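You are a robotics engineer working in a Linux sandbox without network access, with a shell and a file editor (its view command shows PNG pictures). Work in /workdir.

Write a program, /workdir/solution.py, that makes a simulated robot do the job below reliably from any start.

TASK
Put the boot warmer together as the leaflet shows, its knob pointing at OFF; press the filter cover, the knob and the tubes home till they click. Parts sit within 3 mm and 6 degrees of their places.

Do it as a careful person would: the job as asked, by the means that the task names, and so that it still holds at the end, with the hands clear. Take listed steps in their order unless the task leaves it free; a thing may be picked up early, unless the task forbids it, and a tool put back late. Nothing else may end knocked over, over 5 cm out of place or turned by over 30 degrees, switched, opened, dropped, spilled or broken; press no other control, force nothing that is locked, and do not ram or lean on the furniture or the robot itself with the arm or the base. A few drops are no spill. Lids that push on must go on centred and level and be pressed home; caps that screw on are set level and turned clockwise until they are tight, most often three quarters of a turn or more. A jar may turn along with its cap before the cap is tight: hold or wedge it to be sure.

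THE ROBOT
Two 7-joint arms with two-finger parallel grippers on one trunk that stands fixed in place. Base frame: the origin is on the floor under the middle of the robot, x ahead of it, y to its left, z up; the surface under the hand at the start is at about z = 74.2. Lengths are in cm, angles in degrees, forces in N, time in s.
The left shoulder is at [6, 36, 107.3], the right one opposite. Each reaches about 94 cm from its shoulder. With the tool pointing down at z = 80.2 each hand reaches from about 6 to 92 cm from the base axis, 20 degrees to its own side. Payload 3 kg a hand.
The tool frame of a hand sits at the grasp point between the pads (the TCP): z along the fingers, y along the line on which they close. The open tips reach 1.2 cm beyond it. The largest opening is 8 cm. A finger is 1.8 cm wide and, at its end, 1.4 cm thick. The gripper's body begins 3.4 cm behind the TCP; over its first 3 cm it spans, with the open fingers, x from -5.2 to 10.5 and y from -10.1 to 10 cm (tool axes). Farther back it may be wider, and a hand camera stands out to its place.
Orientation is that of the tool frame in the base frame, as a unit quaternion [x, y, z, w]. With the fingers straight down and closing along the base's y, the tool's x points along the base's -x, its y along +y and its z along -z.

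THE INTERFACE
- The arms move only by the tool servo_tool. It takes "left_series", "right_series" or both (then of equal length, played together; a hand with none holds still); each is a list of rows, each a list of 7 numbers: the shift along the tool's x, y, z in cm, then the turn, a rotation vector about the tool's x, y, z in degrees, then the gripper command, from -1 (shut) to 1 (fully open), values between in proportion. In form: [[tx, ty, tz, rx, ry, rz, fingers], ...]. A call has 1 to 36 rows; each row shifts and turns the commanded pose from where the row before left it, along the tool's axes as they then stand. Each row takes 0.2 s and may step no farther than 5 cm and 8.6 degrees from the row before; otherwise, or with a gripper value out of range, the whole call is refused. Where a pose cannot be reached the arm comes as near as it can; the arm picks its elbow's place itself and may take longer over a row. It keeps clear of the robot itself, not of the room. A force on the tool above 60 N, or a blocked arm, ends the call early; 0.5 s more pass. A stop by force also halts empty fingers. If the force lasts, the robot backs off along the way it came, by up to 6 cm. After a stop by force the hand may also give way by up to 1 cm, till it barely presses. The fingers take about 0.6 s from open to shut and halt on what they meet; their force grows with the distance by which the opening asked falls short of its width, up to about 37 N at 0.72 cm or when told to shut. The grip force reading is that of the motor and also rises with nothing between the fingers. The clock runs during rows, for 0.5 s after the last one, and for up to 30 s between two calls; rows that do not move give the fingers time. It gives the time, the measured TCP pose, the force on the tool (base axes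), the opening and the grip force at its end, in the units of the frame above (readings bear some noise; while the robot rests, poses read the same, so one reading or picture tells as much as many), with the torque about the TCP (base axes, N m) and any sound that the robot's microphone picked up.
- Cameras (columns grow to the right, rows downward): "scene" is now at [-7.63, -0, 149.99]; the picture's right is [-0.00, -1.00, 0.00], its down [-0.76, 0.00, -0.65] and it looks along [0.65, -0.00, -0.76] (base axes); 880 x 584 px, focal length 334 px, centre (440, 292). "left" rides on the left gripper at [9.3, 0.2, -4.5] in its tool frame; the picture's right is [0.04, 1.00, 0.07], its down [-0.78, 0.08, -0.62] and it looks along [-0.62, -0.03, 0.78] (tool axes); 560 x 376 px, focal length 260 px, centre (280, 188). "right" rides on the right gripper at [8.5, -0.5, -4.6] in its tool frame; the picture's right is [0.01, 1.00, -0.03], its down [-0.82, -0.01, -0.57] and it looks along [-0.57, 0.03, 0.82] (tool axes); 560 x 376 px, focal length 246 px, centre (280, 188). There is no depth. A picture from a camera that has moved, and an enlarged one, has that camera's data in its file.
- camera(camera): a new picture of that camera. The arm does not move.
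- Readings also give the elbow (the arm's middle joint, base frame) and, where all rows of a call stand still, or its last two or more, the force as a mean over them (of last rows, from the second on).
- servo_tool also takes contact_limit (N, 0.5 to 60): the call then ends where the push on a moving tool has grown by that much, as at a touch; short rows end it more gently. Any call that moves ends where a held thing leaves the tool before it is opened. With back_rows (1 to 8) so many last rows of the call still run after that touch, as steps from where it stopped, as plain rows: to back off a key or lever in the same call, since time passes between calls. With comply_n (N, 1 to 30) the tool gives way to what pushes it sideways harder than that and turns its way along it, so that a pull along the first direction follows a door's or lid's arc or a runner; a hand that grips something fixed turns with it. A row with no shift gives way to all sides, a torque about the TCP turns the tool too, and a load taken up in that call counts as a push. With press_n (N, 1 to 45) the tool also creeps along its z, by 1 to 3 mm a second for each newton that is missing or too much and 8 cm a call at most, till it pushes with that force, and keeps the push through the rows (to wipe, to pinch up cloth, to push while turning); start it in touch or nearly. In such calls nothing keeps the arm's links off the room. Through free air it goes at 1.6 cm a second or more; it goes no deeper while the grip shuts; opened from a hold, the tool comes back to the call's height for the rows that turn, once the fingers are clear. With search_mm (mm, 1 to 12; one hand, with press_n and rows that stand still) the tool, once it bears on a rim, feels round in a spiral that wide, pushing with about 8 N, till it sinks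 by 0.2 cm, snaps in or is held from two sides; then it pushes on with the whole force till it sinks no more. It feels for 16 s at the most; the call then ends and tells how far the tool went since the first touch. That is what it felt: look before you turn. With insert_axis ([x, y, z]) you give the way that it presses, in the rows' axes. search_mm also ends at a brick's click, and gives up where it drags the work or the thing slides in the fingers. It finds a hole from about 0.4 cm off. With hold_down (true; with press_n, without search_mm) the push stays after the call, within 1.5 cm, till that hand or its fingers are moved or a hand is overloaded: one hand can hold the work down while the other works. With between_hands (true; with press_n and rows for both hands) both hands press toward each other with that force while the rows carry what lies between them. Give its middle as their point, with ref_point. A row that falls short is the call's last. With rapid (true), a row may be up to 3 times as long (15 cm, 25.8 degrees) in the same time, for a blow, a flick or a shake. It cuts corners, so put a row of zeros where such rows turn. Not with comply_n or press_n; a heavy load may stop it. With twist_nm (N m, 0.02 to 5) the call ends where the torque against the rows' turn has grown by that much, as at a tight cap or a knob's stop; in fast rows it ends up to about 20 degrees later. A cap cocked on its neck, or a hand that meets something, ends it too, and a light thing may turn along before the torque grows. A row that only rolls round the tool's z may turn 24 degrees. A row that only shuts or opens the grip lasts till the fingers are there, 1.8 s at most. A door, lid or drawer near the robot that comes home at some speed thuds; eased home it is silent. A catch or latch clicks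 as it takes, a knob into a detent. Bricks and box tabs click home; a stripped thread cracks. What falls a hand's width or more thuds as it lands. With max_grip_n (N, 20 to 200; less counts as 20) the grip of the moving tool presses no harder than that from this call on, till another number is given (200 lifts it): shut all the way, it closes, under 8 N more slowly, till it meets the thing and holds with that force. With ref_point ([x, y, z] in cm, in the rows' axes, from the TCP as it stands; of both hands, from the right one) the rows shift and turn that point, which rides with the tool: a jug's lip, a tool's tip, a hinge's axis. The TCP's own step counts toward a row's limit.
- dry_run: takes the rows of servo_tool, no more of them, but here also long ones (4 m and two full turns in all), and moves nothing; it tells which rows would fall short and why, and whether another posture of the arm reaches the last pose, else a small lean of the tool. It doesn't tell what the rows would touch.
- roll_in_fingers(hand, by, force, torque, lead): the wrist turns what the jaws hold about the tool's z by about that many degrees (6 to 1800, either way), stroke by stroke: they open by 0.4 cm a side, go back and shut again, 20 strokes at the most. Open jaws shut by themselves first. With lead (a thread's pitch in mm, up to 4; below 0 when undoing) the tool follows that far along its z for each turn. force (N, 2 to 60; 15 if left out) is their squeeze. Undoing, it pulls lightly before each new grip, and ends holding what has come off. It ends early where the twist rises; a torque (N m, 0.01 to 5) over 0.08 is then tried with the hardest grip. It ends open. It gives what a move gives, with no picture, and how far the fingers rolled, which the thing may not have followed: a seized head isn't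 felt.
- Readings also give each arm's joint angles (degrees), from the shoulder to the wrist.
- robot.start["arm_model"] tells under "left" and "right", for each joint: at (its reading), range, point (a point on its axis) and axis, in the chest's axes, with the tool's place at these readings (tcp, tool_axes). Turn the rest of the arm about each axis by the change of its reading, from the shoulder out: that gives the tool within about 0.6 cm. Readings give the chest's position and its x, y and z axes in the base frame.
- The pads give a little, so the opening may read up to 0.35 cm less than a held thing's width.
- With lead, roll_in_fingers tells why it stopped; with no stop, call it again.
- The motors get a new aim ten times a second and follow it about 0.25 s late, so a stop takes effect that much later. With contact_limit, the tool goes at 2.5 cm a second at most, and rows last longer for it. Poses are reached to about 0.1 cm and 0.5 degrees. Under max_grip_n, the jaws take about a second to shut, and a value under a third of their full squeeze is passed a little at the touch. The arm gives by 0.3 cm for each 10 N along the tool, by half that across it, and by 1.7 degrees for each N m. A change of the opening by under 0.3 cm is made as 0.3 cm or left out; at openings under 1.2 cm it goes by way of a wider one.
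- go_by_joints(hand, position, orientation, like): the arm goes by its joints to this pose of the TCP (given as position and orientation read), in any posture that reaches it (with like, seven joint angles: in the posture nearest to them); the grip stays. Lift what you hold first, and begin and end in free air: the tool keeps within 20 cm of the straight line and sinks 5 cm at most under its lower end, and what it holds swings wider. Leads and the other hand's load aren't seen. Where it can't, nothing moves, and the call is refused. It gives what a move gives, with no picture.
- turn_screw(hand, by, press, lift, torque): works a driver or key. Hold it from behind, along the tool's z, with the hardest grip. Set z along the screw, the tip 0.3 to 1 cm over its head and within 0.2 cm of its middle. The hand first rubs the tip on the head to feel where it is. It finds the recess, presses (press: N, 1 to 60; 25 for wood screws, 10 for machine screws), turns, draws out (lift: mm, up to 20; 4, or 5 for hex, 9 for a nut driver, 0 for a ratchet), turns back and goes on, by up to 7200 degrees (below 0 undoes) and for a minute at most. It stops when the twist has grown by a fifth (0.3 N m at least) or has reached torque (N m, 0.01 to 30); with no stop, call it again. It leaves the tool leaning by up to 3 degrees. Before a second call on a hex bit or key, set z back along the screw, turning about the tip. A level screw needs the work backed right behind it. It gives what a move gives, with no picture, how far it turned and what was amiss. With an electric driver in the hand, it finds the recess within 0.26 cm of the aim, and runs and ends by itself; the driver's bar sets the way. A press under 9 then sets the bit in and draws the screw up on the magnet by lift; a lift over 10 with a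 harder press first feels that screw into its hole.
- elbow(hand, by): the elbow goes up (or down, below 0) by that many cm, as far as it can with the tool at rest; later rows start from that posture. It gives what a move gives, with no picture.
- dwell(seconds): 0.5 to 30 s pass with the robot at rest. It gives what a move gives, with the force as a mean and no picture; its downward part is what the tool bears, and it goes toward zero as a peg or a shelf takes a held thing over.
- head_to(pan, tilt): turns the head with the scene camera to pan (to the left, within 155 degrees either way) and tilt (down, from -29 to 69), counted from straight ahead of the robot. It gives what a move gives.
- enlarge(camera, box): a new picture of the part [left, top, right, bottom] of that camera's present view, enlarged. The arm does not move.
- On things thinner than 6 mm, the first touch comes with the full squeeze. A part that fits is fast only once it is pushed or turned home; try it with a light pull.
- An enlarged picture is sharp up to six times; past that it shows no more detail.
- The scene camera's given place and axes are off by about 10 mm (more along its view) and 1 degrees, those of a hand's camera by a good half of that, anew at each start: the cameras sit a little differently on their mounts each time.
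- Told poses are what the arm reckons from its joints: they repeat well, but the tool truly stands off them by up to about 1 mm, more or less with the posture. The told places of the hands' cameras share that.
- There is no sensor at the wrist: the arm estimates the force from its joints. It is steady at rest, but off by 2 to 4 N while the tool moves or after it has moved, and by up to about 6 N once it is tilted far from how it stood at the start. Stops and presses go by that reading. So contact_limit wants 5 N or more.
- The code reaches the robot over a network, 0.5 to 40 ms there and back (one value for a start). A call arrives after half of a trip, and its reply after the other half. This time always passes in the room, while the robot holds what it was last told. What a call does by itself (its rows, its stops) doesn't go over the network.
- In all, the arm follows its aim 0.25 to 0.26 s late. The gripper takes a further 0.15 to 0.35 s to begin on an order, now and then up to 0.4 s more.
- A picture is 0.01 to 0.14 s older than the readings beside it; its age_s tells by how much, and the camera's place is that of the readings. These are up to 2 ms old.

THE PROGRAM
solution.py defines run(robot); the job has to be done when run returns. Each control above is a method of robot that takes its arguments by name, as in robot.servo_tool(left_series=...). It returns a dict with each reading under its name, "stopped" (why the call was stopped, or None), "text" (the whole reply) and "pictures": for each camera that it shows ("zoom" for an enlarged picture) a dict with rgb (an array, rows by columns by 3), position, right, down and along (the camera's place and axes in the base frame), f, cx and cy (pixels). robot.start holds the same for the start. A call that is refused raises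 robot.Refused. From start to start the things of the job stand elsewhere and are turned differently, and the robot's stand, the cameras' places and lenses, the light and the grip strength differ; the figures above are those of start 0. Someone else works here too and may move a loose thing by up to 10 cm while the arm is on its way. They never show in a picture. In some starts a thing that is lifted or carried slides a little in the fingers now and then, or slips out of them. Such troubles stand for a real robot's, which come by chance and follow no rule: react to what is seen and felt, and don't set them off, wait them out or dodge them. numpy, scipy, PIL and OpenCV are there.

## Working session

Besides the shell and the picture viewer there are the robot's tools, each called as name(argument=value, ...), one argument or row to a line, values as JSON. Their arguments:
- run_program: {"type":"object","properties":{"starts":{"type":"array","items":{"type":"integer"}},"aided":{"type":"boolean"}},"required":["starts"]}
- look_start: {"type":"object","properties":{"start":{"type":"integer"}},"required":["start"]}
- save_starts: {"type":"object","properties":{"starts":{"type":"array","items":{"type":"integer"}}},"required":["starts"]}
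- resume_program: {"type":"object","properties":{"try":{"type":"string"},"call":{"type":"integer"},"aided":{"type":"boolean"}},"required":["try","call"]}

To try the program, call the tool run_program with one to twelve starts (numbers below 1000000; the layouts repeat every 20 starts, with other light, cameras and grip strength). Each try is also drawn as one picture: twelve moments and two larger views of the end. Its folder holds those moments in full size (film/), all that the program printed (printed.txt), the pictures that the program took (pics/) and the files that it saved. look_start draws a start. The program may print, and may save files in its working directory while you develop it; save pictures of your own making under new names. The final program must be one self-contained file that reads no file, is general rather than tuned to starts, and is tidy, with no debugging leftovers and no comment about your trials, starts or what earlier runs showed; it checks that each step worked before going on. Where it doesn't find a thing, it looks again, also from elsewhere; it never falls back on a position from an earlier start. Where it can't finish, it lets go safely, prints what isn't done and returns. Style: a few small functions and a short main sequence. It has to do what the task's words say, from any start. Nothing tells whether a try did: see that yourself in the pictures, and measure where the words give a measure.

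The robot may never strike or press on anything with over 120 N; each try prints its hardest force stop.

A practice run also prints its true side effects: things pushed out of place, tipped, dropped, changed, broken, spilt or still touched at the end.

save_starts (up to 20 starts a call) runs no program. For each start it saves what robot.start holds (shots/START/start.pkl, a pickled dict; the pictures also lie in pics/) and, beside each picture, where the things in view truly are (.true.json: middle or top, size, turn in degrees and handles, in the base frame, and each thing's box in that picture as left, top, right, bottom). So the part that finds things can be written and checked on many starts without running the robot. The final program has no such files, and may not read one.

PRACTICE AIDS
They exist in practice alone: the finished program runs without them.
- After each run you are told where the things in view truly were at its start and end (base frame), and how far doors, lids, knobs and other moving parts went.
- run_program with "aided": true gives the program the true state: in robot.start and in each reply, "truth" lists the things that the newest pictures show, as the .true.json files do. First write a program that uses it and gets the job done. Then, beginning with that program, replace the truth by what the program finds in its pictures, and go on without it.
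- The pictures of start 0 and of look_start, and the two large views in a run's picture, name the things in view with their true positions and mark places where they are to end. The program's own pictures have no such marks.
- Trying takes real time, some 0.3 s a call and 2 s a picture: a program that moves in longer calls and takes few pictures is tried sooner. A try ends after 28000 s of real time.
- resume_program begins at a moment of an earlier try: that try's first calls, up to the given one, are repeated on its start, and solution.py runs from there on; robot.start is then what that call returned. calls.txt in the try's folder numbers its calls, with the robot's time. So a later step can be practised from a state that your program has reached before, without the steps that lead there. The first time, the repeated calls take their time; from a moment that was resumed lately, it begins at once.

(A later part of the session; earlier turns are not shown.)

```bash
cd /workdir && cat src/c_kit.py src/h_bench.py src/i_plan.py
```

```text
# ---------------------------------------------------------------- the kit

DECK, FRAME_TOP, SOCKET_TOP, TUBE_LENGTH = 4.5, 5.17, 6.4, 13.0
FRAME, SPINDLE, SOCKETS = (-3.92, -3.29), (4.33, -3.44), [(-5.375, 3.135), (5.375, 3.135)]
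USUAL_SCALE, ROUGH_TABLE_HEIGHT = 1.15, 74.2


def arc(centre, radii, start, stop, points=5):
    angles = np.radians(np.linspace(start, stop, points))
    return list(np.add(centre, np.c_[np.cos(angles), np.sin(angles)] * radii))


def rings(*corners):
    """A closed profile through these corners."""
    start = np.mean([corners[0], corners[-1]], axis=0)
    return [start, *corners, start]


SOLIDS = {
    "base": [
        Solid([(-6.5, 0), *arc((-0.78, 0.8), 0.78, -90, 0), *arc((-0.74, DECK - 0.74), 0.74, 0, 90), (-6.5, DECK)],
              half=(9.5, 6.5), corner=0.78),
        *[Solid(rings((2.08, DECK), (2.08, 6.32), (2, SOCKET_TOP), (1.72, SOCKET_TOP), (1.58, 6.26), (1.58, DECK)),
                at=socket) for socket in SOCKETS],
        Solid(rings((0, DECK), (0, FRAME_TOP), (-0.21, FRAME_TOP), (-0.21, DECK)), half=(2.66, 1.87), at=FRAME),
        *[stripe((0.155, 1.25), np.add(FRAME, (0.482 * k, 0)), DECK + 0.02) for k in range(-4, 5)],
        Solid([(0.25, DECK), (0.25, 5.3), (0, 5.37)], at=SPINDLE)],
    "felt": [block((2.35, 1.57), 1.55)],
    "cover": [Solid([(-2.245, 1.63), (-0.31, 1.63), (-0.31, 0), (0, 0), (0, 1.96), (-2.245, 1.96)], half=(3.03, 2.245)),
              *[stripe((0.168, 1.31), (0.69 * k, 0), 1.97) for k in range(-3, 4)]],
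    "knob": [Solid([(0, 0), (1.26, 0), (1.26, 1.3), (1.13, 1.5), (0, 1.5)]), stripe((0.565, 0.14), (-0.565, 0), 1.53)],
    "tube": [Solid(rings((1.558, 0), (1.558, TUBE_LENGTH), (1.3, TUBE_LENGTH), (1.3, 0)))],
    "cup": [Solid(rings((2.51, 0), (2.51, 1.46), (2.27, 1.46), (2.27, 0.47), (1.61, 0.47), (1.61, 0)))],
    "nozzle": [Solid([(0, 0), (1.08, 0), (1.21, 0.12), (1.22, 1.37), (1.89, 1.37), (1.89, 4.25), (1.64, 5.33),
                      (1.0, 6.08), (0, 6.3)])],
}

# Ranges of lightness and of warmth (red over blue), as logarithms of their ratio to the table's.
COLOURS = {
    "base": ((-1.5, -0.1), (-0.9, -0.2)), "felt": ((-0.45, 1.0), (-0.12, 0.15)), "cover": ((-1.3, 0.5), (0.4, 3.0)),
    "knob": ((-0.45, 1.0), (-0.15, 0.2)), "tube": ((-0.7, 0.6), (-0.3, 0.07)), "cup": ((-1.3, 0.5), (0.4, 3.0)),
    "nozzle": ((-2.2, -0.4), (-0.25, 0.1)),
}

# How a part usually rests, and how else it may: its turn, and the yaw after which it looks the same.
RESTS = {"base": [(turn(), 360)], "felt": [(turn(), 180)], "cover": [(turn(), 180)], "knob": [(turn(), 0)],
         "tube": [(turn(x=90), 180), (turn(), 0)], "cup": [(turn(), 0)], "nozzle": [(turn(), 0)]}
ODD_RESTS = {"felt": [(turn(x=90), 180), (turn(y=90), 180)],
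             "cover": [(turn(x=90), 360), (turn(y=90), 360), (turn(x=180), 180)],
             "knob": [(turn(x=90), 360), (turn(x=180), 0)], "tube": [],
             "cup": [(turn(x=90), 360), (turn(x=180), 0)], "nozzle": [(turn(x=90), 360)]}
AGAINST_BASE = {"tube": [(turn(x=tilt), 360) for tilt in range(20, 80, 10)]}

# The leaflet's steps. `spot` and `floor` tell where on the base the part's underside ends up,
# `rim` is the height at which it meets the seat's edge if it comes down off centre.
Seat = namedtuple("Seat", "name spot floor rim")
TUBE_TOP = DECK + TUBE_LENGTH
SEATS = [Seat("felt", FRAME, DECK, FRAME_TOP), Seat("cover", FRAME, DECK, FRAME_TOP), Seat("knob", SPINDLE, DECK, 5.36),
         *[Seat("tube", socket, DECK, SOCKET_TOP) for socket in SOCKETS],
         *[Seat("cup", socket, SOCKET_TOP, TUBE_TOP) for socket in SOCKETS],
         *[Seat("nozzle", socket, TUBE_TOP - 1.37, TUBE_TOP) for socket in SOCKETS]]
# The parts that click home, each with the opening at which the fingertips bear on its top.
CLICKING = {"cover": 2.4, "knob": 1.3, "tube": 2.0}


class Kind(Shape):
    """One sort of part of the kit."""

    def __init__(self, name, scale):
        super().__init__(SOLIDS[name], scale)
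        self.name, self.flat = name, self.size[2] < self.size[1]

    def half_extent(self, direction):
        """How far the part reaches from its middle in this direction of its own axes."""
        x, y, z = np.abs(direction) * self.size / 2
        return (np.hypot(x, y) if self.round else x + y) + z

    def clearest(self, view):
        """The view in which the part stands out best from the table."""
        return view.vivid() if self.name == "tube" else view

    def resting(self, attitude, spot):
        """The pose in which the part, turned like this, rests on this point of the table."""
        pose = attitude.copy()
        pose[:3, 3] = spot + UP * self.half_extent(attitude[2, :3])
        return pose

    def symmetries(self, pointer_counts=True):
        """The turns after which the part sits just as well."""
        step = 360 if self.name == "knob" and pointer_counts else 15 if self.round else 180
        flips = (0, 180) if self.name in ("felt", "tube") else (0,)
        return np.array([turn(z=yaw) @ turn(x=flip) for yaw in range(0, 360, step) for flip in flips])


# ---------------------------------------------------------------- what stands on the table

class Body(namedtuple("Body", "pose half round")):
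    """A box or an upright cylinder to keep clear of."""

    def gaps(self, points):
        local = np.abs((points - place_of(self.pose)) @ self.pose[:3, :3])
        if self.round:
            local[..., 0], local[..., 1] = np.hypot(local[..., 0], local[..., 1]), -np.inf
        return norm(np.maximum(local - self.half, 0)) + np.minimum((local - self.half).max(axis=-1), 0)

    def grown(self, margin):
        return self._replace(half=self.half + margin)

    @property
    def corners(self):
        return apply(self.pose, list(itertools.product(*[(-half, half) for half in self.half])))


class Thing:
    """The base or a part. A fitted part has a seat; a loose one is stale if it has to be looked for anew."""

    def __init__(self, kind, pose, seat=None):
        self.kind, self.pose, self.seat = kind, pose, seat
        self.stale, self.clicked, self.presses, self.checked = False, False, 0, False

    @property
    def upright(self):
        return abs(self.pose[2, 2]) > (0.7 if self.kind.flat else 0.96)

    @property
    def overturned(self):
        """Whether it is a flat part with a top, and lies on its side or its head."""
        return self.kind.flat and self.kind.name != "felt" and tilt_of(self.pose) > 45

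    @property
    def buckles(self):
        """Whether it would buckle in a firm grip from above."""
        return self.kind.name == "felt" and self.upright

    @property
    def face_up(self):
        return self.pose @ turn(x=180 * (self.pose[2, 2] < 0))

    @property
    def body(self):
        return Body(self.pose, self.kind.size / 2, self.kind.round)

    @property
    def corners(self):
        return apply(self.pose, self.kind.corners)

    @property
    def foot(self):
        return np.r_[place_of(self.pose)[:2], self.corners[:, 2].min()]

    def displacement(self, motion):
        """How far this motion takes the point of the thing that it takes farthest."""
        return norm(apply(motion, self.corners) - self.corners).max()


class Bench:
    """The robot's arms and cameras, and all that is known of the table."""

    def __init__(self, robot):
        self.link = Link(robot)
        self.arms = [Arm(self.link, hand) for hand in HANDS]
        self.scene = Camera(self.link, "scene")
        self.kinds, self.base, self.parts = {}, None, []
        self.leaflets, self.clutter, self.layout, self.footing = [], [], None, None
        self.refuted, self.doubts, self.setbacks = [], [], 0

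    def set_base(self, pose, scale):
        self.kinds = {name: Kind(name, scale) for name in SOLIDS}
        self.base, self.parts = Thing(self.kinds["base"], pose), []

    def base_motion(self, view, rough=np.eye(4), spread=ON_TABLE):
        """The support for the base in this view, and the motion that it has made, which is about the rough one."""
        view = view.past(apply(rough, part.corners) for part in self.fitted)
        score, pose = settled(self.base.kind, rough @ self.base.pose, view, spread)
        return score, pose @ inverse(self.base.pose)

    def move_base(self, motion):
        for thing in [self.base] + self.fitted:
            thing.pose = motion @ thing.pose

    def on_base(self, spot, height):
        return self.base.pose @ shift(*np.r_[spot, height] * self.base.kind.scale - self.base.kind.middle)

    def seat_pose(self, seat):
        return self.on_base(seat.spot, seat.floor) @ shift(*self.kinds[seat.name].middle)

    def slide(self, seat):
        """How far above its seat a part is let go: pinched felt would buckle on the frame; a tube stops the palm."""
        depth = (seat.rim - seat.floor) * self.base.kind.scale
        return depth - {"felt": -0.5, "cup": 4.4}.get(seat.name, depth)

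    def depth(self, seat):
        """How far below the seat's rim the hand takes the part."""
        return (seat.rim - seat.floor) * self.base.kind.scale - self.slide(seat)

    def carrier(self, seat):
        """The fitted tube or the base on which the seat is."""
        tubes = (part for part in self.fitted if part.seat[:2] == ("tube", seat.spot) and part.seat != seat)
        return next(tubes, self.base)

    def supposing(self, gone=None, *added, filled=()):
        """The bench as it would be without one part, with these others, and with these seats filled."""
        bench = copy.copy(self)
        bench.parts = [part for part in self.parts if part is not gone]
        bench.parts += [Thing(self.kinds[seat.name], self.seat_pose(seat), seat)
                        for seat in self.open_seats() if seat in filled] + list(added)
        return bench

    @property
    def centre(self):
        """The point of the table under the base."""
        return place_of(self.on_base((0, 0), 0))

    @property
    def middle(self):
        """The point of the table in the middle of where the kit was laid out."""
        return np.r_[(self.layout.min(axis=0) + self.layout.max(axis=0))[:2] / 2, self.centre[2]]

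    @property
    def fitted(self):
        return [part for part in self.parts if part.seat]

    def loose(self, *names):
        return [part for part in self.parts if not part.seat and (part.kind.name in names or not names)]

    def is_on_table(self, part):
        return bool(part.foot[2] < self.centre[2] + 0.5)

    def open_seats(self):
        return [seat for seat in SEATS if all(part.seat != seat for part in self.parts)]

    def next_seats(self):
        """The open seats of the leaflet's next step."""
        return [seat for seat in self.open_seats() if seat.name == self.open_seats()[0].name]

    def progress(self):
        return sum(part.checked for part in self.fitted)

    def missing(self, name):
        held = [arm.load for arm in self.arms if arm.load]
        return sum(seat.name == name for seat in SEATS) - sum(part.kind.name == name for part in self.parts + held)

    def base_bodies(self):
        scale = self.base.kind.scale
        return [Body(self.on_base((0, 0), DECK / 2), np.r_[self.base.kind.size[:2], DECK * scale] / 2, False),
                *[Body(self.on_base(socket, DECK), np.array([2.08, 2.08, SOCKET_TOP - DECK]) * scale, True)
                  for socket in SOCKETS]]

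    def bodies(self, *left_out):
        """The things on the table whose shape is known. With the base, all that is fitted on it is left out."""
        if self.base in left_out:
            return self.leaflets + [part.body for part in self.loose()]
        return self.base_bodies() + self.leaflets + [part.body for part in self.parts if part not in left_out]

    def obstacles(self, *left_out):
        table = Body(shift(*self.centre - 5 * UP), np.array([200, 200, 5]), False)
        return [table, *self.clutter, *self.bodies(*left_out)]

    def note_layout(self):
        """Note where the kit stands. That, and the room in front of the leaflets, is known to be table."""
        self.layout = np.vstack([thing.corners for thing in [self.base] + self.parts])
        points = [self.layout]
        for leaflet in self.leaflets:
            foot = leaflet.corners[[0, 2]]
            points += [foot, foot.mean(axis=0) - 25 * leaflet.pose[:3, 0]]
        self.footing = cv2.convexHull(np.float32(np.vstack(points)[:, :2]))

    def has_footing(self, point, margin):
        return cv2.pointPolygonTest(self.footing, tuple(map(float, point[:2])), True) > margin

    def unhidden(self, view, pose, *left_out):
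        """The view without the things that stand in front of this pose."""
        eye, height = place_of(view.pose), pose[2, 3] - self.centre[2]
        things = [part for part in self.parts if part not in left_out] + self.base_bodies() * bool(height < DECK)
        nearer = [thing for thing in things
                  if norm((place_of(thing.pose) - eye)[:2]) < norm((place_of(pose) - eye)[:2]) - 0.5]
        return view.past(thing.corners for thing in nearer + self.leaflets * bool(height < 2.5))


def least_gaps(bodies, points):
    """For each point, how far it is from the nearest of these bodies."""
    middle = points.reshape(-1, 3).mean(axis=0)
    reach = norm(points - middle).max() + 12
    gaps = [body.gaps(points) for body in bodies if body.gaps(middle) < reach]
    return np.min([np.full(points.shape[:-1], 12.0)] + gaps, axis=0)


def sight_gap(bodies, camera_pose, point):
    """How closely the camera's line of sight to the point passes these bodies."""
    return least_gaps(bodies, np.linspace(point, place_of(camera_pose), 20)[2:]).min()


# ---------------------------------------------------------------- planning

HOVER, ALOFT = 6.5, 14
Station = namedtuple("Station", "cost arm tool joints")
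Target = namedtuple("Target", "goals obstacles hover seat")
Transfer = namedtuple("Transfer", "cost part width pick target")


def robot_bodies(arm):
    """What the arm has to keep clear of on the robot: its own foot and the other arm, parked."""
    shoulder, mirror = arm.kinematics.shoulder, [1, -1, 1]
    return [Body(shift(*shoulder - 25 * UP), np.array([13, 13, 25]), True),
            Body(shift(*shoulder * mirror), np.array([15, 15, 45]), True),
            Body(shift(*place_of(arm.parking) * mirror + 15 * UP), np.array([14, 14, 19]), True)]


def clearances(arm, obstacles, joints, on_tool, offsets=(0,)):
    """For each posture and each sphere on the arm: its least gap to anything while it is shifted by these offsets."""
    middles, radii = arm_spheres(arm.kinematics, joints, on_tool)
    return np.min([least_gaps(obstacles + robot_bodies(arm), middles + offset) for offset in offsets], axis=0) - radii


def stations(arm, obstacles, tools, opening, ways=(HOVER * UP,)):
    """For each tool pose: what it costs the arm to work there and along these ways from there, and its posture."""
    _, first, back = np.unique(np.round(tools, 2).reshape(-1, 16) + 0.0, axis=0, return_index=True, return_inverse=True)
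    goals = np.array(tools)[first]
    joints, reached = arm.kinematics.solve(goals)
    for way in ways:
        reached &= arm.kinematics.solve(shift(*way) @ goals, joints)[1]
    offsets = np.vstack([subdivided([0 * way, way], step=2.5) for way in ways])
    gaps = clearances(arm, obstacles, joints, hand_spheres(opening), offsets)
    lean = np.arccos(np.clip(-goals[:, 2, 2], -1, 1))
    cost = (2 * lean + 3 * lean ** 2 + 0.3 * np.sum(np.maximum(1.5 - gaps, 0) ** 2, axis=1)
            + arm.kinematics.strain(joints) + np.where(reached & (gaps.min(axis=1) > 0.1), 0, np.inf))
    return [Station(cost[k], arm, tool, joints[k]) for tool, k in zip(tools, back.ravel())]


def either_arm(bench, obstacles, tools, opening):
    return (option for arm in bench.arms for option in stations(arm, obstacles, tools, opening))


def workable(options):
    return sorted((option for option in options if option.cost < np.inf), key=lambda option: option.cost)


def cheapest(options):
    return next(iter(workable(options)), None)


def heading_of(part):
    """The yaw of a lying part's axis, or of an upright part's length."""
    return yaw_of(part.pose if part.upright else part.pose @ turn(y=90))


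def grasps(part, cramped):
    """The tool poses that can take the part, under the width that it has between the fingers.
    Those for a cramped place grip higher up and lean in more ways."""
    kind, axes = part.kind, part.pose[:3, :3]
    if part.buckles:
        tops = [part.face_up @ turn(z=yaw) @ shift(0.35, 0, kind.middle[2] + 0.3) for yaw in (0, 180)]
        return {kind.size[1]: [top @ pointing_down(0, pitch) for top in tops for pitch in np.arange(-30, 31, 7.5)]}
    height, middle = kind.half_extent(axes[2]), shift(*place_of(part.pose)) @ turn(z=heading_of(part))
    tips = max(0.35 - height, height - 3.7) if part.upright else max(height * kind.flat - 4, -1.1)
    tips += cramped * (0.8 if kind.name == "cover" else 0.5)
    yaws = range(0, 360, 15 if kind.round and part.upright else 90)
    rolls = (-14, -7, 0, 7, 14) if cramped and not (kind.flat or part.upright) else (0,)
    found = {}
    for yaw, pitch, roll in itertools.product(yaws, np.arange(-30, 46, 7.5 if cramped else 15), rolls):
        frame = middle @ turn(z=yaw) @ turn(x=roll)
        width, lengthwise = 2 * kind.half_extent(frame[:3, 1] @ axes), np.sign(round(2 * frame[:3, 0] @ axes[:, 2]))
        level = tips + (np.abs(turn(y=pitch)[2, :3]) @ [0.9, 0, 1.2] if part.upright else 1.2)
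        to_end = axes[:, 2] * lengthwise * max(kind.middle[2] - 2.2, 0)
        ends = [0] if part.upright or not to_end.any() else [np.sign(pitch)] if abs(pitch) > 15 else [-1, 0, 1]
        if width < OPEN - 1:
            found.setdefault(round(width, 1), []).extend(
                shift(*end * to_end) @ frame @ shift(z=level) @ pointing_down(0, pitch) for end in ends)
    return found


def picks(bench, part, tiers=(False, True)):
    """The part's widths, each with stations from which one arm can take it across that width."""
    for cramped, arm in itertools.product(tiers, bench.arms):
        for width, tools in grasps(part, cramped).items():
            if found := workable(stations(arm, bench.obstacles(part), tools, min(width + SLACK, OPEN))):
                yield width, found


def seat_target(bench, seat):
    goals = raised(bench.seat_pose(seat), bench.slide(seat)) @ bench.kinds[seat.name].symmetries()
    beneath = [part for part in bench.fitted if part.seat.spot == seat.spot]
    return Target(goals, bench.obstacles(*beneath), bench.depth(seat) + 4.5, seat)


def table_target(bench, part, height=0):
    goals = raised(part.pose, height) @ part.kind.symmetries(pointer_counts=tilt_of(part.pose) < 10)
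    return Target(goals, bench.obstacles(), HOVER, None)


def placings(arm, holds, width, target):
    """For each way to hold a part, the best station that brings it to the target, or None."""
    tools = target.goals @ inverse(np.array(holds))[:, None]
    owners, columns = np.nonzero(tools[..., 2, 2] < 0.1)
    if not len(owners):
        return [None] * len(holds)
    found = stations(arm, target.obstacles, tools[owners, columns], width + RELEASE, (target.hover * UP,))
    return [cheapest(found[k] for k in np.flatnonzero(owners == owner)) for owner in range(len(holds))]


def pinches_blind(bench, part, pick):
    """Whether the part needs a pinch, which has to be watched, and the base is in the way of the hand's camera."""
    return part.buckles and sight_gap(bench.base_bodies(), pick.tool @ pick.arm.camera.mount, part.foot) < 0.5


def transfer(bench, part, targets):
    """The best way to bring the part to one of the targets, or None. After setbacks, other ways get a chance."""
    options, chance = [], np.random.default_rng(bench.setbacks)
    for cramped in (False, True):
        for (width, found), target in itertools.product(picks(bench, part, [cramped]), targets):
            ends = placings(found[0].arm, [inverse(pick.tool) @ part.pose for pick in found], width, target)
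            extras = 5 * cramped + 5 * max(bench.setbacks - 1, 0) * chance.random(len(found))
            extras += [3 * pinches_blind(bench, part, pick) for pick in found]
            options += [Transfer(pick.cost + end.cost + extra, part, width, pick, target)
                        for pick, end, extra in zip(found, ends, extras) if end]
        if options and cheapest(options).cost < 12:
            break
    return cheapest(options)


def route(arm, obstacles, joints):
    """The postures along the lowest way to these joint angles that keeps clear of the obstacles."""
    on_tool = hand_spheres(arm.width)
    if arm.load:
        on_tool = np.vstack([on_tool, np.insert(apply(arm.hold, arm.load.kind.inner_points), 3, 0.5, axis=1)])
    lifted = []
    for end in (arm.joints, joints):
        pose = arm.kinematics.forward(end)[0]
        back = unit((arm.kinematics.shoulder - place_of(pose)) * [1, 1, 0])
        lifts = [shift(*up * UP + inward * back) @ pose for up, inward in ((6, 0), (13, 0), (22, 0), (14, 9), (28, 14))]
        lifted.append([end, *arm.kinematics.solve(lifts, end)[0]])
    options = []
    for i, j in sorted(itertools.product(range(6), repeat=2), key=sum):
        path = subdivided([arm.joints, lifted[0][i], lifted[1][j], joints], [2, 2, 1.5, 1.5, 1, 1, 1], 6)
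        gaps = clearances(arm, obstacles, path, on_tool).min(axis=1)
        gone = np.cumsum(np.r_[0, norm(np.diff(path, axis=0))])
        wanted = np.minimum(np.minimum(gaps[0] + 0.05 * gone, gaps[-1] + 0.05 * (gone[-1] - gone)) - 0.3, 3)
        options.append(((gaps - wanted).min(), path))
        if options[-1][0] > 0:
            break
    return best_of(options)[1]


def travel(station, obstacles, height=0):
    """Bring the arm to the station, or to this height above it, in a posture in which it can work there."""
    arm, goal = station.arm, raised(station.tool, height)
    (joints, joints_aloft), _ = arm.kinematics.solve([goal, raised(goal, ALOFT)], station.joints)
    path = route(arm, obstacles, joints)
    if arm.follow([*arm.kinematics.forward(path[1:-1])[0], goal]):
        raise Trouble(f"the {arm.hand} arm was stopped on its way")
    working, reached = arm.kinematics.solve([station.tool], arm.joints)
    if not (arm.is_at(goal, 3) and reached[0] and clearances(arm, obstacles, working, np.zeros((0, 4))).min() > -1):
        arm.follow([raised(arm.pose, ALOFT)])
        arm.go_by_joints(joints_aloft)
    arm.move(goal)


def park(arm, obstacles):
    """Take the arm up and aside, out of the scene camera's view, elbow and all."""
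    if not arm.is_at(arm.parking, 1):
        (joints,), _ = arm.kinematics.solve([arm.parking])
        travel(Station(0, arm, arm.parking, joints), obstacles)
        if np.abs(arm.joints - joints).max() > 30:
            attempt(arm.go_by_joints, joints)


def go_to(bench, station, height=0, opening=None, obstacles=None):
    """Park the other arm, set the fingers and travel to the station."""
    obstacles = obstacles or bench.obstacles()
    for arm in bench.arms:
        if arm is not station.arm:
            park(arm, obstacles)
    if opening:
        station.arm.opening = min(opening, OPEN)
    travel(station, obstacles, height)


def viewpoints(arm, obstacles, point, ranges, asides=(0,)):
    """The stations from which the arm's camera has the point at these ranges, so far aside in its picture."""
    tools = []
    for yaw, pitch, away, aside in itertools.product(range(0, 360, 30), (-25, 0, 35), ranges, asides):
        sight = apply(arm.camera.mount, away * unit(np.array([aside, -0.1, 1])))
        tools.append(shift(*point) @ pointing_down(yaw, pitch) @ shift(*-sight))
    return workable(stations(arm, obstacles, tools, OPEN, ways=(-2 * UP,)))
```

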